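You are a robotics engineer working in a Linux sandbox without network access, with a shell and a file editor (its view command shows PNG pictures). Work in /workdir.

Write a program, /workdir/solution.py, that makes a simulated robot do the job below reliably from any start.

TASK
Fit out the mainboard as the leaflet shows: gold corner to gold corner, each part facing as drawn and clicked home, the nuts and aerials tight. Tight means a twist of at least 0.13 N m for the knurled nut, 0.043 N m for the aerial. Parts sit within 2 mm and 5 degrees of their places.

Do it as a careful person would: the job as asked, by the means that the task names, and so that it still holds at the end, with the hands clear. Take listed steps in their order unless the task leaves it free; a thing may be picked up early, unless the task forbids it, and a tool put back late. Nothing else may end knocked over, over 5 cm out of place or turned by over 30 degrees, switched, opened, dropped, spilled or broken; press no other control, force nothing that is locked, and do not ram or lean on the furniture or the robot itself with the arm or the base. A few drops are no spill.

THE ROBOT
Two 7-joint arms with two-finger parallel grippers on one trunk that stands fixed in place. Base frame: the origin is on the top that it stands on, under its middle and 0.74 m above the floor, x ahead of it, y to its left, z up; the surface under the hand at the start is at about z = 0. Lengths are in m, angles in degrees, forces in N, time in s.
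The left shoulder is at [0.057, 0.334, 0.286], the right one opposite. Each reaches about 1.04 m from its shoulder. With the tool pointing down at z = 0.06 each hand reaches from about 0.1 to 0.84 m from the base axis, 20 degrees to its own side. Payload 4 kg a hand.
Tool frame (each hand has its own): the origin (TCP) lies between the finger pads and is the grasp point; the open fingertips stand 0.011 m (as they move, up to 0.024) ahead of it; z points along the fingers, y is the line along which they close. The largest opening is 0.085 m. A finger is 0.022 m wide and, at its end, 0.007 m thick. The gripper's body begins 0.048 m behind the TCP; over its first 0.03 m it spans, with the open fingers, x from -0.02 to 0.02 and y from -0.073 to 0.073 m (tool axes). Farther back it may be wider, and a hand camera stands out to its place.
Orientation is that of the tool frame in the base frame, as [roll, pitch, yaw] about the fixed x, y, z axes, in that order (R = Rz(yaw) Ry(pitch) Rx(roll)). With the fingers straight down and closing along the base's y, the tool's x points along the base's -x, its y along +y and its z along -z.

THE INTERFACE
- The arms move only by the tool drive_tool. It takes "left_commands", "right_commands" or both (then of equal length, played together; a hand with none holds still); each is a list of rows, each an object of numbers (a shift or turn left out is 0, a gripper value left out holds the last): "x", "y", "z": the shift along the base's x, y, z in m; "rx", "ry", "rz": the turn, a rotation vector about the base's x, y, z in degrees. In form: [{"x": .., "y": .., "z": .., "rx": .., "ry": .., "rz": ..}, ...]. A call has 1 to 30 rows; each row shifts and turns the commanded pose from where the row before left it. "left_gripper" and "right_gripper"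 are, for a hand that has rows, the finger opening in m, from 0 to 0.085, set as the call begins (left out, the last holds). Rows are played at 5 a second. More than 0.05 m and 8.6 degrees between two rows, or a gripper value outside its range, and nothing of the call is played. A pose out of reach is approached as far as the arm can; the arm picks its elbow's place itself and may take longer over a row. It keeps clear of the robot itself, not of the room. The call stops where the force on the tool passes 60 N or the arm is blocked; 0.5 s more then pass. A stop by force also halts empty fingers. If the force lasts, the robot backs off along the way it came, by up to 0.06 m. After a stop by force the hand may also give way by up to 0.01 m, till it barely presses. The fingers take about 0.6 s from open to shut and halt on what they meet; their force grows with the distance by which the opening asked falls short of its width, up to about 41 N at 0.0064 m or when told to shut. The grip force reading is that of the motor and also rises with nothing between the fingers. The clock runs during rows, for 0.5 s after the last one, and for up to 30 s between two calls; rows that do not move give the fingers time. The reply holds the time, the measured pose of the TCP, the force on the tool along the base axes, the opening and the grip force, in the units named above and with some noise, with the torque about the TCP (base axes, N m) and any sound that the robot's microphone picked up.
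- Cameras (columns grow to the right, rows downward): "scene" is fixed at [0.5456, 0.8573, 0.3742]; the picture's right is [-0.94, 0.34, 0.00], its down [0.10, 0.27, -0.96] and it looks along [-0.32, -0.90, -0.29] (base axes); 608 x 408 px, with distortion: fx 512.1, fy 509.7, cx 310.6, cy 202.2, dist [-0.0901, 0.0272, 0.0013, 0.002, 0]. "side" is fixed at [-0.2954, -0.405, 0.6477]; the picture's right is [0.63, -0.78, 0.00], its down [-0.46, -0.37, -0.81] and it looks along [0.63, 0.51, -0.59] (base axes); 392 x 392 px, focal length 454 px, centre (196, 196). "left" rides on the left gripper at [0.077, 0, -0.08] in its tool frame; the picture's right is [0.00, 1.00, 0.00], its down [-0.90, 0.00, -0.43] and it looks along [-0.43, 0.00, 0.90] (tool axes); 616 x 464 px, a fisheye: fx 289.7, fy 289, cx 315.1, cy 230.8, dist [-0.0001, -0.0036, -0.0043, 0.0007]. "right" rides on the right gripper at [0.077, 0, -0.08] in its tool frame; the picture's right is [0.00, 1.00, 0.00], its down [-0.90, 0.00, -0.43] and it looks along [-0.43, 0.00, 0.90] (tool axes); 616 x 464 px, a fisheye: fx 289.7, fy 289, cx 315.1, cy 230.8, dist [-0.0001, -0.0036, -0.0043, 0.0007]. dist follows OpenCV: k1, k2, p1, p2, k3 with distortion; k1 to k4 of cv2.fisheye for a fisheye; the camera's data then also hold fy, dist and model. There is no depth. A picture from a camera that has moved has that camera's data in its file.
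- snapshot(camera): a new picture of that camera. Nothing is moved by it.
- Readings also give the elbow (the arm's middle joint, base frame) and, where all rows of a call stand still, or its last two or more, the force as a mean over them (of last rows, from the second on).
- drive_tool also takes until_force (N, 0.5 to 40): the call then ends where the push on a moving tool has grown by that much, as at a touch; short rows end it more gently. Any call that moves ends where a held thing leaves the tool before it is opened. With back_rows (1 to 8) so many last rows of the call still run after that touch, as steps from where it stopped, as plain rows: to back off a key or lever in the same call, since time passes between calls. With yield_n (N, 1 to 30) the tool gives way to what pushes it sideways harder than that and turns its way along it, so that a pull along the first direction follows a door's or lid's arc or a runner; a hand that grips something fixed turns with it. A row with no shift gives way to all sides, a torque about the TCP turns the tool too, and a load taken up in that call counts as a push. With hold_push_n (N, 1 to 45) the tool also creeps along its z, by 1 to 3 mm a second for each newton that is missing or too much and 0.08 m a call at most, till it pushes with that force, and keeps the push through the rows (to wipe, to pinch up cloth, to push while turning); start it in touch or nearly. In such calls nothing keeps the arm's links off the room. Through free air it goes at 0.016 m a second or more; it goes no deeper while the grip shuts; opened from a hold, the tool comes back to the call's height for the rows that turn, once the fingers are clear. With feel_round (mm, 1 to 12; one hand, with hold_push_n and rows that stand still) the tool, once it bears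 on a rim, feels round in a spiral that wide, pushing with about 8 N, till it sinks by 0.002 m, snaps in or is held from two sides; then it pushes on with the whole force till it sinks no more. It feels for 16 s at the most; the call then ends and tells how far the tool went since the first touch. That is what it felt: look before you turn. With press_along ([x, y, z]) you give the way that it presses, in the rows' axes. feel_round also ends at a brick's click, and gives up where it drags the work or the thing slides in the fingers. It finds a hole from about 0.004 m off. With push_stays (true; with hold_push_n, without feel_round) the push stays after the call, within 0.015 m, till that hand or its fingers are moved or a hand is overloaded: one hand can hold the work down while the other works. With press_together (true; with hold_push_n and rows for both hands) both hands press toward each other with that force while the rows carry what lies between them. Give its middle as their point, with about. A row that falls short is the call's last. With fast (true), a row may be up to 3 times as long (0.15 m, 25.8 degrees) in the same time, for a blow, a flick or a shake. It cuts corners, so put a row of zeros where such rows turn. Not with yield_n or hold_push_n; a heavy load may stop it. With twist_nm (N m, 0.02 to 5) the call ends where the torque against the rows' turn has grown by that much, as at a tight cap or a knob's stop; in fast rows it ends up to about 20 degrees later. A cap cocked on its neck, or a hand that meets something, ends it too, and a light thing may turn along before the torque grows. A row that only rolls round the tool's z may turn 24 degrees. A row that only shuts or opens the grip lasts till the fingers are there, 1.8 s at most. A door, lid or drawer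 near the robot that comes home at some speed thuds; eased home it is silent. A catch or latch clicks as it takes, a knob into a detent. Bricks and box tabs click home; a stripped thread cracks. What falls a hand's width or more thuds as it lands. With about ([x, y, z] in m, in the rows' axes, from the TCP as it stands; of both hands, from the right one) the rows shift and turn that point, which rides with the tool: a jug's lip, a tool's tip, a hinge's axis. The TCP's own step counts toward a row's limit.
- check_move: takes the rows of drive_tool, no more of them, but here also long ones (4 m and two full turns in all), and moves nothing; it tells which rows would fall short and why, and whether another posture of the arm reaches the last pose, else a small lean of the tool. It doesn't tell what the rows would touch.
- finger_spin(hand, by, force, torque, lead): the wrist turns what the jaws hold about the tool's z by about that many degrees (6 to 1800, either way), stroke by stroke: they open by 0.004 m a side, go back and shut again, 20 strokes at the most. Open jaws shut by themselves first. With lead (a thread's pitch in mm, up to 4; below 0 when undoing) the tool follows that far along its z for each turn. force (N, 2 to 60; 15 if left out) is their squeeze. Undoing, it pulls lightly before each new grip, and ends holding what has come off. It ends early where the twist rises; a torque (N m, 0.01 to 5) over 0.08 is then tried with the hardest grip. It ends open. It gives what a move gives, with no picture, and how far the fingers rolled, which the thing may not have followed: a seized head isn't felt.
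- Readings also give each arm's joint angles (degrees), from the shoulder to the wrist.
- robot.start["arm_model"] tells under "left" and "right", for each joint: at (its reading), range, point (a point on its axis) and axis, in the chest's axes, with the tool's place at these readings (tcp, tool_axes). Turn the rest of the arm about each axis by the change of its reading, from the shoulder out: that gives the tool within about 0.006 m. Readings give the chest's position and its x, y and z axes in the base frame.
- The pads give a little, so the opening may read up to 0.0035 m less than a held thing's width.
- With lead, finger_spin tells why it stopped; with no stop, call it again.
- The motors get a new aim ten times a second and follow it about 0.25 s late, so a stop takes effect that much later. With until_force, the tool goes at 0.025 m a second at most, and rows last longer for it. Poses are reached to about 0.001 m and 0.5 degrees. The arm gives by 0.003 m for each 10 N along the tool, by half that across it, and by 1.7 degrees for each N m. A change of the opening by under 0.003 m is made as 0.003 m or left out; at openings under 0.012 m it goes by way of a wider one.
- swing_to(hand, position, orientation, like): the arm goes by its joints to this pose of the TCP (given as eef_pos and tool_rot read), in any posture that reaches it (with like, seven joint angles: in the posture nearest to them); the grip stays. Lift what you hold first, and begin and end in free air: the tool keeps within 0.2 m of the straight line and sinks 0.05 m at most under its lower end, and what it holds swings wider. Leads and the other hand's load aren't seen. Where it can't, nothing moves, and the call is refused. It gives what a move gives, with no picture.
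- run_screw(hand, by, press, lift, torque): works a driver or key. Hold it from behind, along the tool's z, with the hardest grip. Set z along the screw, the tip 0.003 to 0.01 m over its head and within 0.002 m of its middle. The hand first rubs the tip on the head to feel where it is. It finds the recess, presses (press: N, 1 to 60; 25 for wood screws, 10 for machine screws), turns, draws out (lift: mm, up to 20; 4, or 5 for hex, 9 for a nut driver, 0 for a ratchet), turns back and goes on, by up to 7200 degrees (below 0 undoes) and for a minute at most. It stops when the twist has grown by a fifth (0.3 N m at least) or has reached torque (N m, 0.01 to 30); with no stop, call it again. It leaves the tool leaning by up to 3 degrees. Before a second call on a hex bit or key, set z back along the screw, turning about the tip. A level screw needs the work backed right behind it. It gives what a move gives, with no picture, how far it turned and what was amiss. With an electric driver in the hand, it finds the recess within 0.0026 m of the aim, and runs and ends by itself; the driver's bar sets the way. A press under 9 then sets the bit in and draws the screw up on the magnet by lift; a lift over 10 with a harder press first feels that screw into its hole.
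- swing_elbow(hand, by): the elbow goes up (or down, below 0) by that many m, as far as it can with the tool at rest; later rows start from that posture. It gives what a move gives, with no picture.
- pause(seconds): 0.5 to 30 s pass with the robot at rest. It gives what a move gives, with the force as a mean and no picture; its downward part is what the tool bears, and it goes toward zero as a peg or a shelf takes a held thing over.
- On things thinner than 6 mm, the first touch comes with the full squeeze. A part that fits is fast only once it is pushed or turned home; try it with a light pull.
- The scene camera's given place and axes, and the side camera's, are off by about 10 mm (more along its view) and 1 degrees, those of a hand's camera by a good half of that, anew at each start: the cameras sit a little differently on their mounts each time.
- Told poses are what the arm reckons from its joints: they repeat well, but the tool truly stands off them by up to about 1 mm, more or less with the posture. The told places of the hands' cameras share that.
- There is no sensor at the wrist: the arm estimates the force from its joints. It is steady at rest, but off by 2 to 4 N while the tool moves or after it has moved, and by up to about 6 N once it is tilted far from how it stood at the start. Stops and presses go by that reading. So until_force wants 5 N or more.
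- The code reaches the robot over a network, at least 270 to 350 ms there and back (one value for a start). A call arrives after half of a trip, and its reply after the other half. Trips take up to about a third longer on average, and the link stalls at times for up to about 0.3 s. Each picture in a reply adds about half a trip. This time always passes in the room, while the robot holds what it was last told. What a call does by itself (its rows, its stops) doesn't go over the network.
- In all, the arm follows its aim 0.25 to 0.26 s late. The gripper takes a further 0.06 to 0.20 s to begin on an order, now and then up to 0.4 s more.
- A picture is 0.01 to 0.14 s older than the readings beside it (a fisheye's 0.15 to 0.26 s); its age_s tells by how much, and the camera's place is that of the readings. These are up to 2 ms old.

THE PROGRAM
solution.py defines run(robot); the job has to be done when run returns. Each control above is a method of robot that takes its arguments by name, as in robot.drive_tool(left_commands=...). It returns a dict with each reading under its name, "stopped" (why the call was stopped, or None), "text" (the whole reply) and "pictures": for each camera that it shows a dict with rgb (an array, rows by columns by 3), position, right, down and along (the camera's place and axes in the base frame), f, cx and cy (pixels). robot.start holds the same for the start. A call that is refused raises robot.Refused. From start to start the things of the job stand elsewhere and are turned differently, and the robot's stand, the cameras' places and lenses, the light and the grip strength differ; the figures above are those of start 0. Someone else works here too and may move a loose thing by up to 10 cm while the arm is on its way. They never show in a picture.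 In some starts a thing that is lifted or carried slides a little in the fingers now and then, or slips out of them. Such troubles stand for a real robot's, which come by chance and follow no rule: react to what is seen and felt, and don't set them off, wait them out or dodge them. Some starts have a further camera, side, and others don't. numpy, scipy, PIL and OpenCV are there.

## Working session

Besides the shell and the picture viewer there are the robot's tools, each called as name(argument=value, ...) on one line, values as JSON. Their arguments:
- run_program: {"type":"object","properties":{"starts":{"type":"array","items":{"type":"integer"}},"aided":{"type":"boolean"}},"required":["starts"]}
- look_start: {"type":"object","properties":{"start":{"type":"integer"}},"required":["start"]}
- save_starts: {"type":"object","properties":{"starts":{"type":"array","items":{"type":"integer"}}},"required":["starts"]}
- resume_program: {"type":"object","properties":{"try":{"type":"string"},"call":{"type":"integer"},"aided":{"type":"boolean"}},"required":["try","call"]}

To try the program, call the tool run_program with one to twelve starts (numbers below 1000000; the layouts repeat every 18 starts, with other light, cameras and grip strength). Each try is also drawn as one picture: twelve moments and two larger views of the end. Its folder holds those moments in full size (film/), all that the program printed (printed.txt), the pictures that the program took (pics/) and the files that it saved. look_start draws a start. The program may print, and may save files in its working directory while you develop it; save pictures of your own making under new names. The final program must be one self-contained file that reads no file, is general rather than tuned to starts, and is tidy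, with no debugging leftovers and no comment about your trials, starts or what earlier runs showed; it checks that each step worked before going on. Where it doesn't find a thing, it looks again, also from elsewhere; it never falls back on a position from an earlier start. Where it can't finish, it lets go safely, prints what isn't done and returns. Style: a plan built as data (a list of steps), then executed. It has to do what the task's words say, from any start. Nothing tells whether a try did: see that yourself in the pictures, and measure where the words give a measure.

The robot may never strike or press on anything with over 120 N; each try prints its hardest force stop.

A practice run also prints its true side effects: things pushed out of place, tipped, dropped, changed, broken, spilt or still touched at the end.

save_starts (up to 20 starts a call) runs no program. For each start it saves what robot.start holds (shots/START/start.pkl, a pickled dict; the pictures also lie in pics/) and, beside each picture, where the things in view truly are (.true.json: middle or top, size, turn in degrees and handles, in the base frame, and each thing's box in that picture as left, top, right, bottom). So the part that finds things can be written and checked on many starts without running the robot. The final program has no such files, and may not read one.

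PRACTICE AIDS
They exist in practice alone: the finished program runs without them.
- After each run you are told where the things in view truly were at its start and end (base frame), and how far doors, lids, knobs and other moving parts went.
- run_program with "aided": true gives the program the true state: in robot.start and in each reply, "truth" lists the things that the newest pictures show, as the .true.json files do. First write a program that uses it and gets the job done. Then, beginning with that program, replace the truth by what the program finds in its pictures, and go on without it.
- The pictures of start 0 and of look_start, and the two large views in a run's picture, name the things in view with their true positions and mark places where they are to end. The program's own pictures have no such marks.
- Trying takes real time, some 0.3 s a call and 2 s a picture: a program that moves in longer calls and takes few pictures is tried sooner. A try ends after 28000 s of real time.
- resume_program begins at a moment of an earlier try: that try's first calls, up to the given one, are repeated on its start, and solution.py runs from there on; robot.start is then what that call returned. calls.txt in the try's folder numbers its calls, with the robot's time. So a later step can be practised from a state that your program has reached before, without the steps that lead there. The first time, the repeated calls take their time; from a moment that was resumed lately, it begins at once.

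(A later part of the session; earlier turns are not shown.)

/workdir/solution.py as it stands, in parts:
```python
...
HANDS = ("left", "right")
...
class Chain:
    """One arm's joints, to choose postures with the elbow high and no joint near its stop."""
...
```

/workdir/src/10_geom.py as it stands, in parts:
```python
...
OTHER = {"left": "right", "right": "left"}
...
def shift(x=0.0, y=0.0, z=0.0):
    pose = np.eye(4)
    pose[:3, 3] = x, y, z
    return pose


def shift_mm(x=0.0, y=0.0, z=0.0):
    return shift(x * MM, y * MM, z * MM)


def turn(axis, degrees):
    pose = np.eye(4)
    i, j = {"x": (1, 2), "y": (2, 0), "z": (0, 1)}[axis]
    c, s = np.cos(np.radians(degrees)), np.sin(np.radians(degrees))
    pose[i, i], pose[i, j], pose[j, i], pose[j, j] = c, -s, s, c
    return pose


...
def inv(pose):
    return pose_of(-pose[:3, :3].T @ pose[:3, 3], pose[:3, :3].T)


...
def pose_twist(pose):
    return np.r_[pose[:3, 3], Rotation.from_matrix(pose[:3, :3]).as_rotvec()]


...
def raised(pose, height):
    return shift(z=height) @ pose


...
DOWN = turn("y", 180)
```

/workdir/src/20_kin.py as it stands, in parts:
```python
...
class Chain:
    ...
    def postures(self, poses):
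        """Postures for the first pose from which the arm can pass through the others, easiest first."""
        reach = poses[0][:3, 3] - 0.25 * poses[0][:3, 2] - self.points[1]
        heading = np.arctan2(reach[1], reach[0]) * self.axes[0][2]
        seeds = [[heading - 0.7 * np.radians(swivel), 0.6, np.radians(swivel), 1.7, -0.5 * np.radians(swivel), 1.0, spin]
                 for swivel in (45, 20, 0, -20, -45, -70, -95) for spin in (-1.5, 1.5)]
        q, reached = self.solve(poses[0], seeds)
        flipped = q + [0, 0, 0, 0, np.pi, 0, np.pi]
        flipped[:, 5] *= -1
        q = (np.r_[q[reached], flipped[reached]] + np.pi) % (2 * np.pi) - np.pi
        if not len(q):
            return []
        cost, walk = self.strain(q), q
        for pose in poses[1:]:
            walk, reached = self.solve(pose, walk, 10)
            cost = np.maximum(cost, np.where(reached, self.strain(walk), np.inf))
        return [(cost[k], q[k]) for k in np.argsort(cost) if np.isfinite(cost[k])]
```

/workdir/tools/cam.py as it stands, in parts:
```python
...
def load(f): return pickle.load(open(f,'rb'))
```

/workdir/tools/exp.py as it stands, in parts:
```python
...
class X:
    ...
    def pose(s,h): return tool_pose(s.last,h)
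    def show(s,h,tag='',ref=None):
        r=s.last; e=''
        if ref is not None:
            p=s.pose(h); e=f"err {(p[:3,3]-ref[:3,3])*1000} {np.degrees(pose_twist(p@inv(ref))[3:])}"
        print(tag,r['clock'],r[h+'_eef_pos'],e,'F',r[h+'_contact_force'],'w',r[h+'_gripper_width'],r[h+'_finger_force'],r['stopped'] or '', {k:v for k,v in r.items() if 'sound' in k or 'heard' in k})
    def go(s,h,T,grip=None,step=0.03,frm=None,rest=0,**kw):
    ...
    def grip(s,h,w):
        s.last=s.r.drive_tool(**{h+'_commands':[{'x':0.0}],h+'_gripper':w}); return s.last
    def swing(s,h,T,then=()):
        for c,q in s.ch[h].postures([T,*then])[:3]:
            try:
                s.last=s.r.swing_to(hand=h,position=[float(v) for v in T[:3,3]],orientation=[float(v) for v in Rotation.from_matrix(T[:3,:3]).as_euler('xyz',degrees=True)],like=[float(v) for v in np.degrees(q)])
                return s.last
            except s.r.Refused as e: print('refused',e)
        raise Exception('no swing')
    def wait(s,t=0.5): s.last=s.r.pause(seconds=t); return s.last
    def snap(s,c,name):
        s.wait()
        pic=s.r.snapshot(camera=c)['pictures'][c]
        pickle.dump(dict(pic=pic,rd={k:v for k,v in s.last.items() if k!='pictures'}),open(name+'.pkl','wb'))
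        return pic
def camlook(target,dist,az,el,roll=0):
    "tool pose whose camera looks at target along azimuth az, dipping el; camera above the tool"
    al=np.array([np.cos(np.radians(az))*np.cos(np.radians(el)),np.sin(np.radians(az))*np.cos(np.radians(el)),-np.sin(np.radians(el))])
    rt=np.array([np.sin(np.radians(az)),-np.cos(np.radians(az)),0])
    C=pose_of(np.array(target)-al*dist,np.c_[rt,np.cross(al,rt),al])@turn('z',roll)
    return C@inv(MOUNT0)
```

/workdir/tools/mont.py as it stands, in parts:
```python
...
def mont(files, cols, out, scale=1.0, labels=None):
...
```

View /workdir/tmp/m.png

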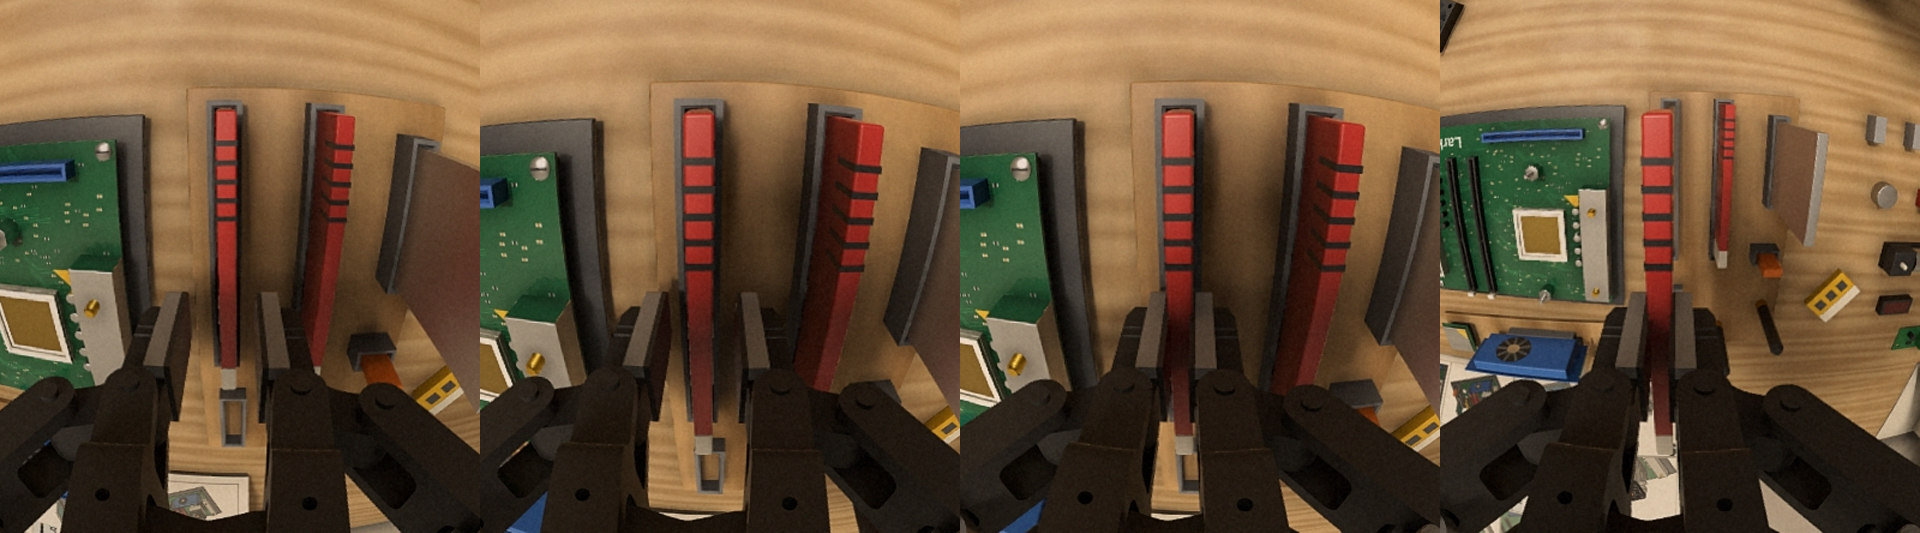

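```bash
cd /workdir; python3 - <<'E'
import re
s=open('tools/exp.py').read()
s=s.replace("for c,q in s.ch[h].postures([T,*then])[:3]:","now=np.radians(s.last[h+'_joint angles'])\n        for c,q in sorted(s.ch[h].postures([T,*then]),key=lambda a:a[0]+0.1*np.abs(a[1]-now).max())[:3]:")
s=s.replace("    def wait(","""    def check(s,h,T,n=10):
        T0=s.pose(h); d=T[:3,3]-T0[:3,3]; rv=np.degrees(pose_twist(T@inv(T0))[3:])
        r=s.r.check_move(**{h+'_commands':[dict(zip(['x','y','z','rx','ry','rz'],[float(v) for v in np.r_[d,rv]/n]))]*n}); return r
    def wait(""")
open('tools/exp.py','w').write(s)
E
cat src/10_geom.py src/20_kin.py tools/exp.py > solution.py; cat >> solution.py <<'E'
def run(robot):
    x=X(robot)
    # nut
    N=shift(0.297,-0.18,0.01)@turn('z',60)@turn('x',90)
    x.swing('right',shift(0.297,-0.18,0.16)@turn('z',-30)@DOWN); x.snap('right','nut_a')
    ax=np.array([np.cos(np.radians(60-90)),np.sin(np.radians(60-90)),0])
    print(ax)
    x.swing('right',shift(0.297,-0.18,0.10)@turn('z',-30)@DOWN); x.snap('right','nut_b')
    x.swing('right',shift(0.297,-0.18,0.25)@turn('z',-30)@DOWN)
    x.grip('right',0.013); x.grip('left',0.035)
    # V pose
    M=shift(0.33,0,0.28)
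    A=M@turn('z',90)@turn('y',-45)@DOWN      # right hand, fingers toward +y, camera underneath
    print(A)
    x.swing('right',A); x.show('right','A',A)
    Nn=A@shift_mm(0,0,12)@turn('y',-90)   # frame with z = A's -x
    for name,rz in (('far',0),):
        Bp=Nn@shift_mm(0,0,11+24+3)@turn('z',rz)@turn('x',180)
        print(Bp)
        x.swing('left',Bp@shift(z=-0.10),[Bp]); x.show('left','B')
        r=x.check('left',Bp@shift(z=0.005),21); print(r)
        x.snap('left','v_a')
        for d in (0.03,0.01,0.005,0.002,0,-0.002):
            x.go('left',Bp@shift(z=-d),rest=2); x.show('left',f'd{d}',Bp@shift(z=-d))
        print(x.last['text'])
        x.snap('left','v_b'); x.snap('right','v_c'); x.snap('scene','v_d'); x.snap('side','v_e')
E
```

```text
(no output)
```

run_program(starts=[8])

```text
start 8: the program ran to its end; ended at 59 s after 28 calls; force stops 0; side effects: none; picture: runs/005_start8/film.png
truly, at the start (base frame, m): mainboard test stand middle [0.317, -0.003, 0.021], turned -93.0 degrees; processor middle [0.468, -0.081, 0.021], turned -90.0 degrees; heat sink middle [0.391, -0.252, 0.019], turned -5.0 degrees; memory module middle [0.293, 0.174, 0.023], turned -90.0 degrees; memory module middle [0.293, 0.216, 0.023], turned -90.0 degrees; graphics card middle [0.462, 0.023, 0.04], turned -90.0 degrees; power module middle [0.411, 0.343, 0.005], turned 158.0 degrees; solid-state drive middle [0.273, 0.26, 0.056], turned -90.0 degrees; boot stick middle [0.359, 0.258, 0.027], turned -90.0 degrees; small fan middle [0.121, -0.05, 0.008], turned -122.0 degrees; knurled nut middle [0.297, -0.18, 0.01], turned 60.0 degrees; aerial middle [0.443, 0.22, 0.041], turned -90.0 degrees; knurled nut middle [0.117, -0.172,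 0.01], turned -152.0 degrees; aerial middle [0.418, 0.264, 0.041], turned -90.0 degrees; mainboard leaflet middle [0.615, -0.023, 0.133], turned -91.0 degrees; display module middle [0.426, 0.43, 0.007], turned -90.0 degrees
truly, at the end (base frame, m): mainboard test stand middle [0.317, -0.003, 0.021], turned -93.0 degrees; processor middle [0.468, -0.081, 0.021], turned -90.0 degrees; heat sink middle [0.391, -0.252, 0.019], turned -5.0 degrees; memory module middle [0.293, 0.174, 0.023], turned -90.0 degrees; memory module middle [0.293, 0.216, 0.023], turned -90.0 degrees; graphics card middle [0.462, 0.023, 0.04], turned -90.0 degrees; power module middle [0.411, 0.343, 0.005], turned 158.0 degrees; solid-state drive middle [0.273, 0.26, 0.056], turned -90.0 degrees; boot stick middle [0.359, 0.258, 0.027], turned -90.0 degrees; small fan middle [0.121, -0.05, 0.008], turned -122.0 degrees; knurled nut middle [0.297, -0.18, 0.01], turned 60.0 degrees; aerial middle [0.443, 0.22, 0.041], turned -90.0 degrees; knurled nut middle [0.117, -0.172, 0.01], turned -152.0 degrees; aerial middle [0.418, 0.264, 0.041], turned -90.0 degrees; mainboard leaflet middle [0.615, -0.023, 0.133], turned -91.0 degrees; lid catch middle [0.236, 0.355, 0.009], turned -90.0 degrees
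[ 0.87 -0.5   0.  ]
[[-0.   -1.    0.    0.33]
 [-0.71  0.    0.71  0.  ]
 [-0.71  0.   -0.71  0.28]
 [ 0.    0.    0.    1.  ]]
A 27.4 [0.3298, -0.0, 0.2796] err [-0.2 -0.  -0.4] [ 0.   -0.07 -0.07] F [1.3, 2.8, -1.3] w 0.0129 0.2  {}
[[ 0.    1.    0.    0.33]
 [ 0.71  0.   -0.71  0.04]
 [-0.71  0.   -0.71  0.3 ]
 [ 0.    0.    0.    1.  ]]
B 39.5 [0.3302, 0.1061, 0.3692]  F [-1.8, -0.6, -2.4] w 0.0356 0.1  {}
{'stopped': None, 'text': 'every row is in reach', 'every row is in reach': '', 'pictures': {}}
d0.03 43.7 [0.3292, 0.0562, 0.3199] err [-0.8  -0.37  0.3 ] [-0.    0.07  0.13] F [-2.4, -2.5, -1.6] w 0.0356 0.1  {}
d0.01 45.2 [0.3303, 0.0424, 0.3049] err [ 0.3  -0.03 -0.56] [-0.    0.07  0.13] F [-2.0, 0.9, -0.9] w 0.0356 0.1  {}
d0.005 46.6 [0.3303, 0.0393, 0.3026] err [0.3  0.41 0.68] [-0.    0.07  0.13] F [-2.6, -1.4, -0.5] w 0.0356 0.1  {}
d0.002 48.1 [0.3303, 0.0368, 0.2994] err [ 0.3   0.03 -0.4 ] [-0.    0.07  0.13] F [-1.6, -1.2, 1.1] w 0.0356 0.1  {}
d0 49.6 [0.3303, 0.0357, 0.2983] err [ 0.3   0.34 -0.08] [ 0.    0.07 -0.37] F [-1.8, -2.2, -0.9] w 0.0356 0.1  {}
d-0.002 51.0 [0.3293, 0.0335, 0.297] err [-0.7  -0.44  0.03] [-0.1  -0.42  0.12] F [-2.0, -1.1, -0.9] w 0.0356 0.0  {}
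clock: 51.0
left_eef_pos: [0.3293, 0.0335, 0.297]
left_tool_rot: [179.4, 45.1, 89.7]
left_contact_force: [-2.0, -1.1, -0.9]
left_mean force: [-1.75, -1.07, -1.05]
left_moment: [-0.03, -0.26, 0.23]
left_gripper_width: 0.0356
left_finger_force: 0.0
left_joint angles: [-41.5, 11.1, -64.9, 122.0, -47.1, 44.7, -79.2]
left_elbow: [0.1109, 0.387, 0.6999]
right_eef_pos: [0.3299, -0.0, 0.2796]
right_tool_rot: [-179.8, 45.0, -90.0]
right_contact_force: [1.3, 2.6, -1.2]
right_mean force: [1.34, 2.61, -1.26]
right_moment: [-0.18, 0.04, 0.11]
right_gripper_width: 0.0129
right_finger_force: 0.0
right_joint angles: [18.2, 7.4, -4.4, 123.4, -60.7, 47.7, -70.1]
right_elbow: [0.112, -0.3179, 0.703]
left joints allow a turn about the tool's z of: [360.0, -100.0]
chest position: [0.0001, 0.0002, 0.2858]
chest axes: [[1.0, 0.0, 0.0], [0.0, 1.0, 0.0], [0.0, 0.0, 1.0]]
```

```bash
cd /workdir; python3 - <<'E'
import sys; sys.path.insert(0,'tools')
from cam import *; from mont import mont
L=lambda k: load(f'runs/005_start8/{k}.pkl')['pic']['rgb'][...,::-1].copy()
mont([L('v_a')[:,90:540],L('v_b')[:,90:540],L('v_c')[:,90:540],L('v_e')],4,'tmp/m.png',1.0)
E
```

```text
(no output)
```

View /workdir/tmp/m.png

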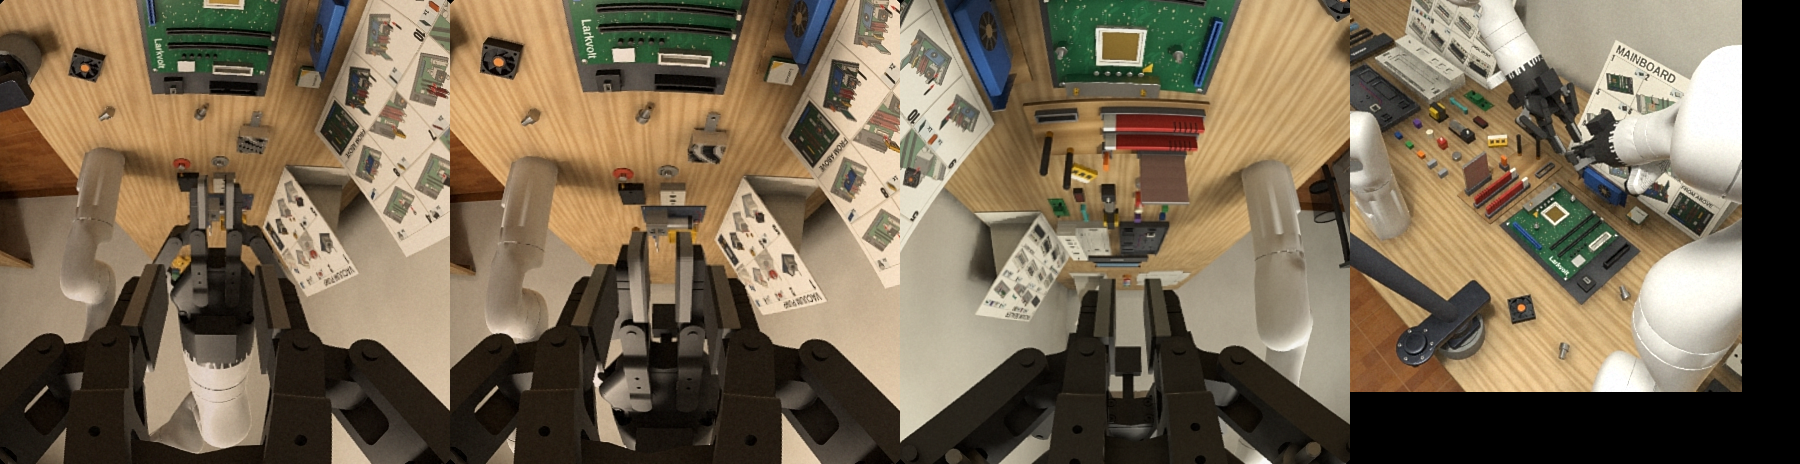

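```bash
cd /workdir; cat src/10_geom.py src/20_kin.py tools/exp.py > solution.py; cat >> solution.py <<'E'
def run(robot):
    x=X(robot)
    items=[('mem','left',[0.293,0.174,0.049],0,0.022,.025),('usb','left',[0.359,0.258,0.058],90,0.032,.03),('aer','left',[0.443,0.22,0.080],0,0.03,.04),('ssd','left',[0.273,0.26,0.108],0,0.022,.06),('gpu','left',[0.462,0.023,0.076],90,0.04,.04),
      ('pow','left',[0.411,0.343,0.024],158,0.07,.02),
      ('cpu','right',[0.468,-0.081,0.039],90,0.06,.02),('sink','right',[0.391,-0.252,0.037],-5,0.075,.02),('fan','right',[0.121,-0.05,0.025],-122+180,0.07,.02),('nut','right',[0.297,-0.18,0.028],-30,0.04,.018)]
    for n,h,p,yaw,w,dz in items:
        o=OTHER[h]; sg=1 if h=='left' else -1
        G=shift(*p)@turn('z',yaw)@DOWN
        U=shift(p[0],p[1],0.22)@turn('z',yaw)@DOWN
        x.swing(o,shift(0.35,-0.33*sg,0.33)@turn('z',0)@DOWN)
        x.swing(h,U,[G]); x.grip(h,w)
        x.go(h,raised(G,0.05)); x.snap(h,n+'_b'); x.go(h,G,step=0.01,rest=2,until_force=8); x.show(h,n,G); x.snap(h,n+'_c')
        x.grip(h,0.0); x.show(h,'shut',G); G=x.pose(h); x.snap(h,n+'_d')
        x.go(h,raised(G,0.03),step=0.005); x.show(h,'lift'); x.go(h,U); x.snap(h,n+'_e')
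        H=shift(0.36,0.12*sg,0.33)@turn('z',0)@DOWN
        x.swing(h,H)
        tgt=[0.36,0.12*sg,0.33-dz]
        x.swing(o,shift(0,-0.08*sg,0)@camlook(tgt,0.17,90*sg,40))
        x.go(o,camlook(tgt,0.16,90*sg,-20))
        for k,a in enumerate((0,45,90,135,180)):
            x.go(h,H@turn('z',a*sg)); x.snap(o,n+f'_s{k}'); x.show(h,n)
        x.go(o,camlook(tgt,0.16,90*sg,10))
        for k,a in enumerate((180,90,0)):
            x.go(h,H@turn('z',a*sg)); x.snap(o,n+f'_s{k+5}')
        x.go(o,shift(0,-0.08*sg,0)@camlook(tgt,0.17,90*sg,40))
        x.swing(o,shift(0.35,-0.33*sg,0.33)@DOWN)
        x.swing(h,U,[G]); x.go(h,raised(G,0.025),rest=2); x.go(h,raised(G,0.025),rest=2); x.show(h,'over',raised(G,0.025))
        x.go(h,G,step=0.004,until_force=10); x.show(h,'back',G)
        x.grip(h,w); x.go(h,U)
E
```

```text
(no output)
```

run_program(starts=[8])

```text
start 8: the program crashed; ended at 0 s after 0 calls; force stops 0; side effects: none; picture: runs/006_start8/film.png
truly, at the start (base frame, m): mainboard test stand middle [0.317, -0.003, 0.021], turned -93.0 degrees; processor middle [0.468, -0.081, 0.021], turned -90.0 degrees; heat sink middle [0.391, -0.252, 0.019], turned -5.0 degrees; memory module middle [0.293, 0.174, 0.023], turned -90.0 degrees; memory module middle [0.293, 0.216, 0.023], turned -90.0 degrees; graphics card middle [0.462, 0.023, 0.04], turned -90.0 degrees; power module middle [0.411, 0.343, 0.005], turned 158.0 degrees; solid-state drive middle [0.273, 0.26, 0.056], turned -90.0 degrees; boot stick middle [0.359, 0.258, 0.027], turned -90.0 degrees; small fan middle [0.121, -0.05, 0.008], turned -122.0 degrees; knurled nut middle [0.297, -0.18, 0.01], turned 60.0 degrees; aerial middle [0.443, 0.22, 0.041], turned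 -90.0 degrees; knurled nut middle [0.117, -0.172, 0.01], turned -152.0 degrees; aerial middle [0.418, 0.264, 0.041], turned -90.0 degrees; mainboard leaflet middle [0.615, -0.023, 0.133], turned -91.0 degrees; display module middle [0.426, 0.43, 0.007], turned -90.0 degrees
truly, at the end (base frame, m): mainboard test stand middle [0.317, -0.003, 0.021], turned -93.0 degrees; processor middle [0.468, -0.081, 0.021], turned -90.0 degrees; heat sink middle [0.391, -0.252, 0.019], turned -5.0 degrees; memory module middle [0.293, 0.174, 0.023], turned -90.0 degrees; memory module middle [0.293, 0.216, 0.023], turned -90.0 degrees; graphics card middle [0.462, 0.023, 0.04], turned -90.0 degrees; power module middle [0.411, 0.343, 0.005], turned 158.0 degrees; solid-state drive middle [0.273, 0.26, 0.056], turned -90.0 degrees; boot stick middle [0.359, 0.258, 0.027], turned -90.0 degrees; small fan middle [0.121, -0.05, 0.008], turned -122.0 degrees; knurled nut middle [0.297, -0.18, 0.01], turned 60.0 degrees; aerial middle [0.443, 0.22, 0.041], turned -90.0 degrees; knurled nut middle [0.117, -0.172, 0.01], turned -152.0 degrees; aerial middle [0.418, 0.264, 0.041], turned -90.0 degrees; mainboard leaflet middle [0.615, -0.023, 0.133], turned -91.0 degrees; display module middle [0.426, 0.43, 0.007], turned -90.0 degrees
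Traceback (most recent call last):
  File "solution.py", line 222, in run
    x.swing(o,shift(0.35,-0.33*sg,0.33)@turn('z',0)@DOWN)
    ~~~~~~~^^^^^^^^^^^^^^^^^^^^^^^^^^^^^^^^^^^^^^^^^^^^^^
  File "solution.py", line 197, in swing
    raise Exception('no swing')
Exception: no swing
```

```bash
cd /workdir; sed -i "s/x.swing(o,shift(0.35,-0.33\*sg,0.33)@turn('z',0)@DOWN)/x.swing(o,shift(0.35,-0.33*sg,0.33)@turn('z',-60*sg)@DOWN)/; s/x.swing(o,shift(0.35,-0.33\*sg,0.33)@DOWN)/pass/" solution.py; python3 - <<'E'
exec(open('solution.py').read())
d=pickle.load(open('shots/8/start.pkl','rb'))
ch={h:Chain(d,h) for h in HANDS}
for h,sg in (('left',1),('right',-1)):
    o=OTHER[h]; tgt=[0.36,0.12*sg,0.30]
    H=shift(0.36,0.12*sg,0.33)@DOWN
    for hh,T in ((o,[shift(0.35,-0.33*sg,0.33)@turn('z',-60*sg)@DOWN]),(o,[shift(0,-0.08*sg,0)@camlook(tgt,0.17,90*sg,40),camlook(tgt,0.16,90*sg,10),camlook(tgt,0.16,90*sg,-20)]),(h,[H@turn('z',a*sg) for a in (0,45,90,135,180)])):
        r=ch[hh].postures(T); print(hh,[(round(c,2),np.degrees(q).round()) for c,q in r[:2]])
E
```

```text
right [(np.float64(0.0), array([ 48.,  -5.,  45., 106.,   4.,  78., 116.])), (np.float64(0.0), array([ 47.,  -5.,  44., 106.,   3.,  78., 116.]))]
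right []
left [(np.float64(0.87), array([ -17.,   20.,  -71.,   92., -161.,  -82.,  -56.])), (np.float64(1.61), array([ -12.,   16.,  -60.,   92., -166.,  -80.,  -50.]))]
left [(np.float64(0.0), array([ 48.,  -5.,  45., 106.,   4.,  78., 116.])), (np.float64(0.0), array([ 47.,  -5.,  44., 106.,   3.,  78., 116.]))]
left []
right [(np.float64(0.88), array([ -17.,   20.,  -71.,   92., -161.,  -82.,  -56.])), (np.float64(1.64), array([ -11.,   15.,  -59.,   92., -167.,  -80.,  -49.]))]
```

```bash
cd /workdir; python3 - <<'E'
s=open('solution.py').read()
s=s.replace("camlook(tgt,0.17,90*sg,40)","camlook(tgt,0.17,90*sg,15,180)").replace("camlook(tgt,0.16,90*sg,-20)","camlook(tgt,0.17,90*sg,-20,180)").replace("camlook(tgt,0.16,90*sg,10)","camlook(tgt,0.18,90*sg,-3,180)")
s=s.replace("x.swing(o,shift(0,-0.08*sg,0)@camlook(tgt,0.17,90*sg,15,180))","x.swing(o,shift(0,-0.1*sg,0)@camlook(tgt,0.17,90*sg,0,180))").replace("x.go(o,shift(0,-0.08*sg,0)@camlook(tgt,0.17,90*sg,15,180))","x.go(o,shift(0,-0.1*sg,0)@camlook(tgt,0.17,90*sg,0,180))")
s=s.replace("shift(0.36,0.12*sg,0.33)","shift(0.40,0.14*sg,0.30)").replace("[0.36,0.12*sg,0.33-dz]","[0.40,0.14*sg,0.30-dz]").replace("x.swing(h,H)","x.swing(h,H,[H@turn('z',a*sg) for a in (45,90,135,180)])")
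open('solution.py','w').write(s)
exec(s)
d=pickle.load(open('shots/8/start.pkl','rb'))
ch={h:Chain(d,h) for h in HANDS}
for h,sg in (('left',1),):
    o=OTHER[h]; tgt=[0.40,0.14*sg,0.27]
    H=shift(0.40,0.14*sg,0.30)@DOWN
    for hh,T in ((o,[shift(0,-0.1*sg,0)@camlook(tgt,0.17,90*sg,0,180),camlook(tgt,0.17,90*sg,-20,180)]),(h,[H@turn('z',a*sg) for a in (0,45,90,135,180)])):
        r=ch[hh].postures(T); print(hh,[(round(c,2),np.degrees(q).round()) for c,q in r[:2]],T[-1])
E
```

```text
right [(np.float64(0.01), array([-12.,  21., -21., 121., -73.,  60., -45.])), (np.float64(0.02), array([-12.,  21., -20., 120., -73.,  61., -45.]))] [[-0.   -1.    0.    0.4 ]
 [-0.1   0.    1.    0.07]
 [-1.    0.   -0.1   0.28]
 [ 0.    0.    0.    1.  ]]
left [(np.float64(0.5), array([ -19.,   27.,  -73.,   93., -154.,  -80.,  -56.])), (np.float64(0.67), array([ -16.,   23.,  -65.,   93., -158.,  -78.,  -51.]))] [[ 1.    0.    0.    0.4 ]
 [ 0.   -1.    0.    0.14]
 [ 0.    0.   -1.    0.3 ]
 [ 0.    0.    0.    1.  ]]
```

```bash
cd /workdir; python3 - <<'E'
s=open('solution.py').read()
s=s.replace("camlook(tgt,0.17,90*sg,-20,180)","camlook(tgt,D,90*sg,-20,180)").replace("camlook(tgt,0.18,90*sg,-3,180)","camlook(tgt,D,90*sg,0,180)").replace("        tgt=[0.40","        D=0.2 if n in('mem','gpu','sink') else 0.17 if n=='ssd' else 0.155\n        tgt=[0.40")
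open('solution.py','w').write(s)
E
```

```text
(no output)
```

run_program(starts=[8])

```text
start 8: the program crashed; ended at 26 s after 19 calls; force stops 0; side effects: pc memory0 is still touched; picture: runs/007_start8/film.png
truly, at the start (base frame, m): mainboard test stand middle [0.317, -0.003, 0.021], turned -93.0 degrees; processor middle [0.468, -0.081, 0.021], turned -90.0 degrees; heat sink middle [0.391, -0.252, 0.019], turned -5.0 degrees; memory module middle [0.293, 0.174, 0.023], turned -90.0 degrees; memory module middle [0.293, 0.216, 0.023], turned -90.0 degrees; graphics card middle [0.462, 0.023, 0.04], turned -90.0 degrees; power module middle [0.411, 0.343, 0.005], turned 158.0 degrees; solid-state drive middle [0.273, 0.26, 0.056], turned -90.0 degrees; boot stick middle [0.359, 0.258, 0.027], turned -90.0 degrees; small fan middle [0.121, -0.05, 0.008], turned -122.0 degrees; knurled nut middle [0.297, -0.18, 0.01], turned 60.0 degrees; aerial middle [0.443, 0.22, 0.041], turned -90.0 degrees; knurled nut middle [0.117, -0.172, 0.01], turned -152.0 degrees; aerial middle [0.418, 0.264, 0.041], turned -90.0 degrees; mainboard leaflet middle [0.615, -0.023, 0.133], turned -91.0 degrees; display module middle [0.426, 0.43, 0.007], turned -90.0 degrees
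truly, at the end (base frame, m): mainboard test stand middle [0.317, -0.003, 0.021], turned -93.0 degrees; processor middle [0.468, -0.081, 0.021], turned -90.0 degrees; heat sink middle [0.391, -0.252, 0.019], turned -5.0 degrees; memory module middle [0.293, 0.173, 0.194], turned -90.0 degrees; memory module middle [0.293, 0.216, 0.023], turned -90.0 degrees; graphics card middle [0.462, 0.023, 0.04], turned -90.0 degrees; power module middle [0.411, 0.343, 0.005], turned 158.0 degrees; solid-state drive middle [0.273, 0.26, 0.056], turned -90.0 degrees; boot stick middle [0.359, 0.258, 0.027], turned -90.0 degrees; small fan middle [0.121, -0.05, 0.008], turned -122.0 degrees; knurled nut middle [0.297, -0.18, 0.01], turned 60.0 degrees; aerial middle [0.443, 0.22, 0.041], turned -90.0 degrees; knurled nut middle [0.117, -0.172, 0.01], turned -152.0 degrees; aerial middle [0.418, 0.264, 0.041], turned -90.0 degrees; lid catch middle [0.236, 0.355, 0.009], turned -90.0 degrees; timer knob middle [0.298, 0.377, 0.007], turned -90.0 degrees
mem 13.5 [0.2921, 0.1739, 0.0492] err [-0.9 -0.1  0.2] [ 0.   0.  -0.3] F [-2.0, -2.6, -0.3] w 0.0221 0.2  {}
shut 16.7 [0.2923, 0.1734, 0.0493] err [-0.7 -0.6  0.3] [-0.2  0.1 -0.2] F [-1.2, -2.9, -0.1] w 0.0073 42.3  {}
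lift 21.0 [0.2929, 0.1744, 0.0792]  F [-1.2, -1.6, -1.6] w 0.0073 43.0  {}
refused it found no way there; nothing moved
refused it found no way there; nothing moved
refused it found no way there; nothing moved
Traceback (most recent call last):
  File "solution.py", line 228, in run
    x.swing(h,H,[H@turn('z',a*sg) for a in (45,90,135,180)])
    ~~~~~~~^^^^^^^^^^^^^^^^^^^^^^^^^^^^^^^^^^^^^^^^^^^^^^^^^
  File "solution.py", line 197, in swing
    raise Exception('no swing')
Exception: no swing
```

```bash
cd /workdir; python3 - <<'E'
exec(open('solution.py').read())
d=pickle.load(open('shots/8/start.pkl','rb'))
ch={h:Chain(d,h) for h in HANDS}
H=shift(0.40,0.14,0.30)@DOWN
for a in (0,45,90,135,180):
    r=ch['left'].postures([H@turn('z',a)]); print(a,[(round(c,2),np.degrees(q).round()) for c,q in r[:1]])
E
```

```text
0 [(np.float64(0.0), array([ 13.,  13., -20.,  94.,   5.,  74., 146.]))]
45 [(np.float64(0.0), array([  64.,   14.,   45.,   95.,  -10.,   75., -152.]))]
90 [(np.float64(0.0), array([  64.,   14.,   45.,   95.,  -10.,   75., -108.]))]
135 [(np.float64(0.0), array([ 64.,  14.,  44.,  95., -10.,  75., -63.]))]
180 [(np.float64(0.0), array([ 63.,  14.,  44.,  95., -10.,  75., -18.]))]
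```

```bash
cd /workdir; python3 - <<'E'
s=open('src/20_kin.py').read()
s=s.replace("""        flipped = q + [0, 0, 0, 0, np.pi, 0, np.pi]
        flipped[:, 5] *= -1
        q = (np.r_[q[reached], flipped[reached]] + np.pi) % (2 * np.pi) - np.pi
""","""        q = (q[reached] + np.pi) % (2 * np.pi) - np.pi
""")
open('src/20_kin.py','w').write(s)
t=open('solution.py').read(); t=t[t.index('def run(robot)'):].replace("turn('z',a*sg)","turn('z',-a*sg)")
open('solution.py','w').write(open('src/10_geom.py').read()+s+open('tools/exp.py').read()+t)
E
```

```text
(no output)
```

run_program(starts=[8])

```text
start 8: the program crashed; ended at 451 s after 252 calls; force stops 0; side effects: pc graphics is still touched; picture: runs/008_start8/film.png
truly, at the start (base frame, m): mainboard test stand middle [0.317, -0.003, 0.021], turned -93.0 degrees; processor middle [0.468, -0.081, 0.021], turned -90.0 degrees; heat sink middle [0.391, -0.252, 0.019], turned -5.0 degrees; memory module middle [0.293, 0.174, 0.023], turned -90.0 degrees; memory module middle [0.293, 0.216, 0.023], turned -90.0 degrees; graphics card middle [0.462, 0.023, 0.04], turned -90.0 degrees; power module middle [0.411, 0.343, 0.005], turned 158.0 degrees; solid-state drive middle [0.273, 0.26, 0.056], turned -90.0 degrees; boot stick middle [0.359, 0.258, 0.027], turned -90.0 degrees; small fan middle [0.121, -0.05, 0.008], turned -122.0 degrees; knurled nut middle [0.297, -0.18, 0.01], turned 60.0 degrees; aerial middle [0.443, 0.22, 0.041], turned -90.0 degrees; knurled nut middle [0.117, -0.172, 0.01], turned -152.0 degrees; aerial middle [0.418, 0.264, 0.041], turned -90.0 degrees; mainboard leaflet middle [0.615, -0.023, 0.133], turned -91.0 degrees; display module middle [0.426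, 0.43, 0.007], turned -90.0 degrees
truly, at the end (base frame, m): mainboard test stand middle [0.317, -0.003, 0.021], turned -93.0 degrees; processor middle [0.468, -0.081, 0.021], turned -90.0 degrees; heat sink middle [0.391, -0.252, 0.019], turned -5.0 degrees; memory module middle [0.293, 0.172, 0.023], turned -90.0 degrees; memory module middle [0.293, 0.216, 0.023], turned -90.0 degrees; graphics card middle [0.4, 0.139, 0.265], turned -180.0 degrees; power module middle [0.411, 0.343, 0.005], turned 158.0 degrees; solid-state drive middle [0.273, 0.26, 0.056], turned -90.0 degrees; boot stick middle [0.359, 0.258, 0.027], turned -90.0 degrees; small fan middle [0.121, -0.05, 0.008], turned -122.0 degrees; knurled nut middle [0.297, -0.18, 0.01], turned 60.0 degrees; aerial middle [0.443, 0.22, 0.041], turned -90.0 degrees; knurled nut middle [0.117, -0.172, 0.01], turned -152.0 degrees; aerial middle [0.418, 0.264, 0.041], turned -90.0 degrees; mainboard leaflet middle [0.615, -0.023, 0.133], turned -91.0 degrees; timer knob middle [0.298, 0.377, 0.007], turned -90.0 degrees
3.0  {}
aer 245.7 [0.4002, 0.14, 0.3]  F [-1.2, -1.7, 1.0] w 0.0119 42.8  {}
over 268.2 [0.4439, 0.2204, 0.1052] err [0.6 0.  0. ] [-0.1  0.  -0.1] F [-2.5, -2.3, 1.0] w 0.0119 43.0  {}
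back 270.7 [0.4431, 0.2203, 0.0802] err [-0.2 -0.1  0. ] [ 0.1 -0.1 -0.2] F [-2.2, -3.2, -0.8] w 0.0119 42.9  {}
ssd 293.0 [0.2729, 0.2601, 0.1079] err [-0.1  0.1 -0.1] [ 0.1 -0.1 -0.2] F [-1.8, -2.3, -1.3] w 0.0224 0.1  {}
shut 296.4 [0.273, 0.2601, 0.108] err [0.  0.1 0. ] [ 0.1 -0.1 -0.2] F [-1.8, -2.5, -1.3] w 0.0069 42.8  {}
lift 300.6 [0.2727, 0.26, 0.1381]  F [-1.9, -2.7, 1.8] w 0.0069 43.0  {}
ssd 319.5 [0.4, 0.1403, 0.3]  F [-2.5, -3.7, -1.1] w 0.0069 42.9  {}
ssd 323.4 [0.4001, 0.14, 0.2995]  F [-2.7, -1.6, -1.1] w 0.0069 42.6  {}
ssd 327.4 [0.3999, 0.1396, 0.3007]  F [-2.5, -1.8, -0.7] w 0.0069 42.8  {}
ssd 331.4 [0.4, 0.1404, 0.3001]  F [-1.8, -0.5, -0.7] w 0.0069 42.9  {}
ssd 335.4 [0.3999, 0.1392, 0.2999]  F [-1.7, -2.7, 0.8] w 0.0069 42.3  {}
over 358.3 [0.2728, 0.2604, 0.1334] err [-0.2  0.3  0.4] [ 0.1 -0.1  0.3] F [-0.6, -1.6, -1.5] w 0.0069 42.7  {}
back 360.5 [0.2726, 0.2595, 0.1082] err [-0.4 -0.6  0.2] [ 0.1 -0.  -0.2] F [-1.9, -0.3, -1.6] w 0.0069 42.7  {}
gpu 387.8 [0.4624, 0.0232, 0.0758] err [ 0.4  0.2 -0.2] [-0.2 -0.1 -0.3] F [-1.3, -1.8, -1.3] w 0.0399 0.1  {}
shut 391.2 [0.4624, 0.0232, 0.0759] err [ 0.4  0.2 -0.1] [-0.2 -0.2 -0.3] F [-1.4, -1.9, -1.2] w 0.0145 42.9  {}
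lift 395.2 [0.4619, 0.024, 0.1057]  F [-1.8, -3.0, -1.9] w 0.0145 43.0  {}
gpu 416.5 [0.4001, 0.14, 0.2998]  F [-2.5, -3.6, -1.9] w 0.0145 42.7  {}
gpu 420.5 [0.4002, 0.14, 0.2997]  F [-3.2, -2.4, -3.2] w 0.0145 42.6  {}
gpu 424.4 [0.4002, 0.1404, 0.3001]  F [0.5, -2.1, -0.1] w 0.0145 43.1  {}
gpu 428.5 [0.4, 0.1396, 0.2995]  F [-1.5, -1.6, -1.8] w 0.0145 42.0  {}
gpu 432.4 [0.4, 0.14, 0.3002]  F [-2.8, -1.2, -1.4] w 0.0145 42.9  {}
refused it found no way there; nothing moved
refused it found no way there; nothing moved
refused it found no way there; nothing moved
Traceback (most recent call last):
  File "solution.py", line 238, in run
    x.swing(h,U,[G]); x.go(h,raised(G,0.025),rest=2); x.go(h,raised(G,0.025),rest=2); x.show(h,'over',raised(G,0.025))
    ~~~~~~~^^^^^^^^^
  File "solution.py", line 195, in swing
    raise Exception('no swing')
Exception: no swing
```

```bash
cd /workdir; python3 - <<'E'
s=open('solution.py').read()
s=s.replace("in items:","in items[5:]:").replace("        pass\n","        x.swing(o,shift(0.35,-0.33*sg,0.33)@turn('z',-60*sg)@DOWN)\n")
open('solution.py','w').write(s)
E
python3 - <<'E'
import sys; sys.path.insert(0,'tools')
from cam import *; from mont import mont
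L=lambda k: load(f'runs/008_start8/{k}.pkl')['pic']['rgb'][::-1,::-1,::-1].copy()
def Z(k,r):
    im=L(k); cx,cy=301,233
    return cv2.resize(im[cy-int(r*.8):cy+int(r*.8),cx-r:cx+r],(480,384),interpolation=cv2.INTER_CUBIC)
mont([Z(f'{n}_s{k}',r) for n,r,ks in(('mem',120,(0,1,2,5)),('usb',60,(0,1,2,5)),('ssd',130,(0,1,2,4)),('gpu',125,(0,1,2,4))) for k in ks],4,'tmp/m.png',1.0)
E
```

```text
(no output)
```

run_program(starts=[8])

```text
start 8: the program ran to its end; ended at 534 s after 260 calls; force stops 0; side effects: none; picture: runs/009_start8/film.png
truly, at the start (base frame, m): mainboard test stand middle [0.317, -0.003, 0.021], turned -93.0 degrees; processor middle [0.468, -0.081, 0.021], turned -90.0 degrees; heat sink middle [0.391, -0.252, 0.019], turned -5.0 degrees; memory module middle [0.293, 0.174, 0.023], turned -90.0 degrees; memory module middle [0.293, 0.216, 0.023], turned -90.0 degrees; graphics card middle [0.462, 0.023, 0.04], turned -90.0 degrees; power module middle [0.411, 0.343, 0.005], turned 158.0 degrees; solid-state drive middle [0.273, 0.26, 0.056], turned -90.0 degrees; boot stick middle [0.359, 0.258, 0.027], turned -90.0 degrees; small fan middle [0.121, -0.05, 0.008], turned -122.0 degrees; knurled nut middle [0.297, -0.18, 0.01], turned 60.0 degrees; aerial middle [0.443, 0.22, 0.041], turned -90.0 degrees; knurled nut middle [0.117, -0.172, 0.01], turned -152.0 degrees; aerial middle [0.418, 0.264, 0.041], turned -90.0 degrees; mainboard leaflet middle [0.615, -0.023, 0.133], turned -91.0 degrees; display module middle [0.426, 0.43, 0.007], turned -90.0 degrees
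truly, at the end (base frame, m): mainboard test stand middle [0.317, -0.003, 0.021], turned -93.0 degrees; processor middle [0.469, -0.082, 0.021], turned -90.0 degrees; heat sink middle [0.392, -0.254, 0.019], turned -5.0 degrees; memory module middle [0.293, 0.174, 0.023], turned -90.0 degrees; memory module middle [0.293, 0.216, 0.023], turned -90.0 degrees; graphics card middle [0.462, 0.023, 0.04], turned -90.0 degrees; power module middle [0.469, 0.336, 0.005], turned 142.0 degrees; solid-state drive middle [0.273, 0.26, 0.056], turned -90.0 degrees; boot stick middle [0.359, 0.258, 0.027], turned -90.0 degrees; small fan middle [0.121, -0.05, 0.008], turned -122.0 degrees; knurled nut middle [0.298, -0.18, 0.01], turned -30.0 degrees; aerial middle [0.443, 0.22, 0.041], turned -90.0 degrees; knurled nut middle [0.117, -0.172, 0.01], turned -152.0 degrees; aerial middle [0.418, 0.264, 0.041], turned -90.0 degrees; torn diaphragm middle [0.328, -0.358, 0.007], turned -90.0 degrees; new diaphragm middle [0.238, -0.365, 0.007], turned -90.0 degrees
-0.1] [ 0.19 -0.12  0.  ] F [2.5, 2.2, -0.3] w 0.0541 42.5  {}
lift 272.4 [0.3915, -0.2526, 0.0669]  F [1.9, 0.1, -2.2] w 0.0541 42.8  {}
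sink 291.7 [0.4, -0.1398, 0.3002]  F [1.8, 2.0, -2.1] w 0.0541 41.8  {}
sink 295.7 [0.3998, -0.1402, 0.2998]  F [1.7, 0.8, -0.7] w 0.0541 42.3  {}
sink 299.8 [0.3999, -0.1402, 0.3002]  F [1.6, 1.6, -1.6] w 0.0541 42.6  {}
sink 303.7 [0.3998, -0.1403, 0.2999]  F [2.5, 1.2, -2.5] w 0.0541 42.6  {}
sink 307.7 [0.4, -0.1399, 0.3005]  F [2.8, 1.6, -0.8] w 0.0541 42.3  {}
over 339.4 [0.3916, -0.2533, 0.062] err [ 0.3 -0.3  0.1] [-0.1   0.01 -0.  ] F [0.3, 1.9, -0.8] w 0.0541 42.4  {}
back 341.7 [0.3914, -0.2535, 0.0371] err [ 0.1 -0.5  0.2] [-0.1   0.01 -0.  ] F [3.2, 0.5, 1.1] w 0.0541 42.3  {}
fan 358.1 [0.1212, -0.0507, 0.0255] err [ 0.2 -0.7  0.5] [ 0.08 -0.05  0.  ] F [2.8, 1.2, 2.0] w 0.07 0.0  {}
shut 362.1 [0.1212, -0.0506, 0.0256] err [ 0.2 -0.6  0.6] [0.14 0.03 0.  ] F [2.8, 1.4, 2.0] w 0.0502 43.2  {}
lift 366.1 [0.1206, -0.0502, 0.0551]  F [2.0, 1.1, -0.7] w 0.0502 41.9  {}
fan 385.6 [0.3998, -0.1402, 0.2998]  F [1.9, 2.0, 0.6] w 0.0502 42.5  {}
fan 389.6 [0.3995, -0.1403, 0.2996]  F [2.4, 0.9, 0.1] w 0.0502 42.7  {}
fan 393.5 [0.4007, -0.1404, 0.3001]  F [0.9, 1.5, -1.4] w 0.0502 43.2  {}
fan 397.7 [0.3994, -0.1397, 0.3006]  F [2.8, 2.9, 0.8] w 0.0502 42.0  {}
fan 401.7 [0.4007, -0.1401, 0.2998]  F [2.0, 2.3, -1.5] w 0.0502 42.9  {}
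over 434.0 [0.1216, -0.0497, 0.0509] err [0.4 0.9 0.3] [-0.17  0.11 -0.4 ] F [2.3, 2.2, 0.0] w 0.0502 42.5  {}
back 436.2 [0.1207, -0.0509, 0.0256] err [-0.5 -0.3  0. ] [ 0.23 -0.38  0.1 ] F [1.0, 1.3, 0.6] w 0.0502 43.0  {}
nut 452.6 [0.2967, -0.1796, 0.0273] err [-0.3  0.4 -0.7] [ 0.02 -0.36  0.4 ] F [3.3, 2.7, -0.7] w 0.0396 0.1  {}
shut 456.0 [0.2969, -0.1796, 0.0274] err [-0.1  0.4 -0.6] [ 0.02 -0.36  0.4 ] F [3.4, 2.9, -0.6] w 0.0277 42.5  {}
lift 460.2 [0.2971, -0.179, 0.0579]  F [2.3, 0.5, -2.1] w 0.0277 42.9  {}
nut 479.6 [0.3997, -0.14, 0.2998]  F [0.4, 0.9, -0.5] w 0.0277 42.6  {}
nut 483.6 [0.4009, -0.1402, 0.3004]  F [1.7, 1.7, -0.1] w 0.0277 42.9  {}
nut 487.6 [0.4003, -0.1398, 0.2997]  F [2.8, 0.9, 0.8] w 0.0277 43.0  {}
nut 491.6 [0.4001, -0.1399, 0.2993]  F [3.0, 3.5, -1.5] w 0.0277 43.2  {}
nut 495.6 [0.4005, -0.1405, 0.2999]  F [1.8, 1.4, 1.1] w 0.0277 42.8  {}
over 527.8 [0.2976, -0.1793, 0.0525] err [0.7 0.3 0.1] [0. 0. 0.] F [0.6, 2.0, -0.9] w 0.0277 42.7  {}
back 530.1 [0.2961, -0.1784, 0.0274] err [-0.8  1.2  0. ] [0. 0. 0.] F [1.0, 1.5, -1.3] w 0.0277 43.3  {}
```

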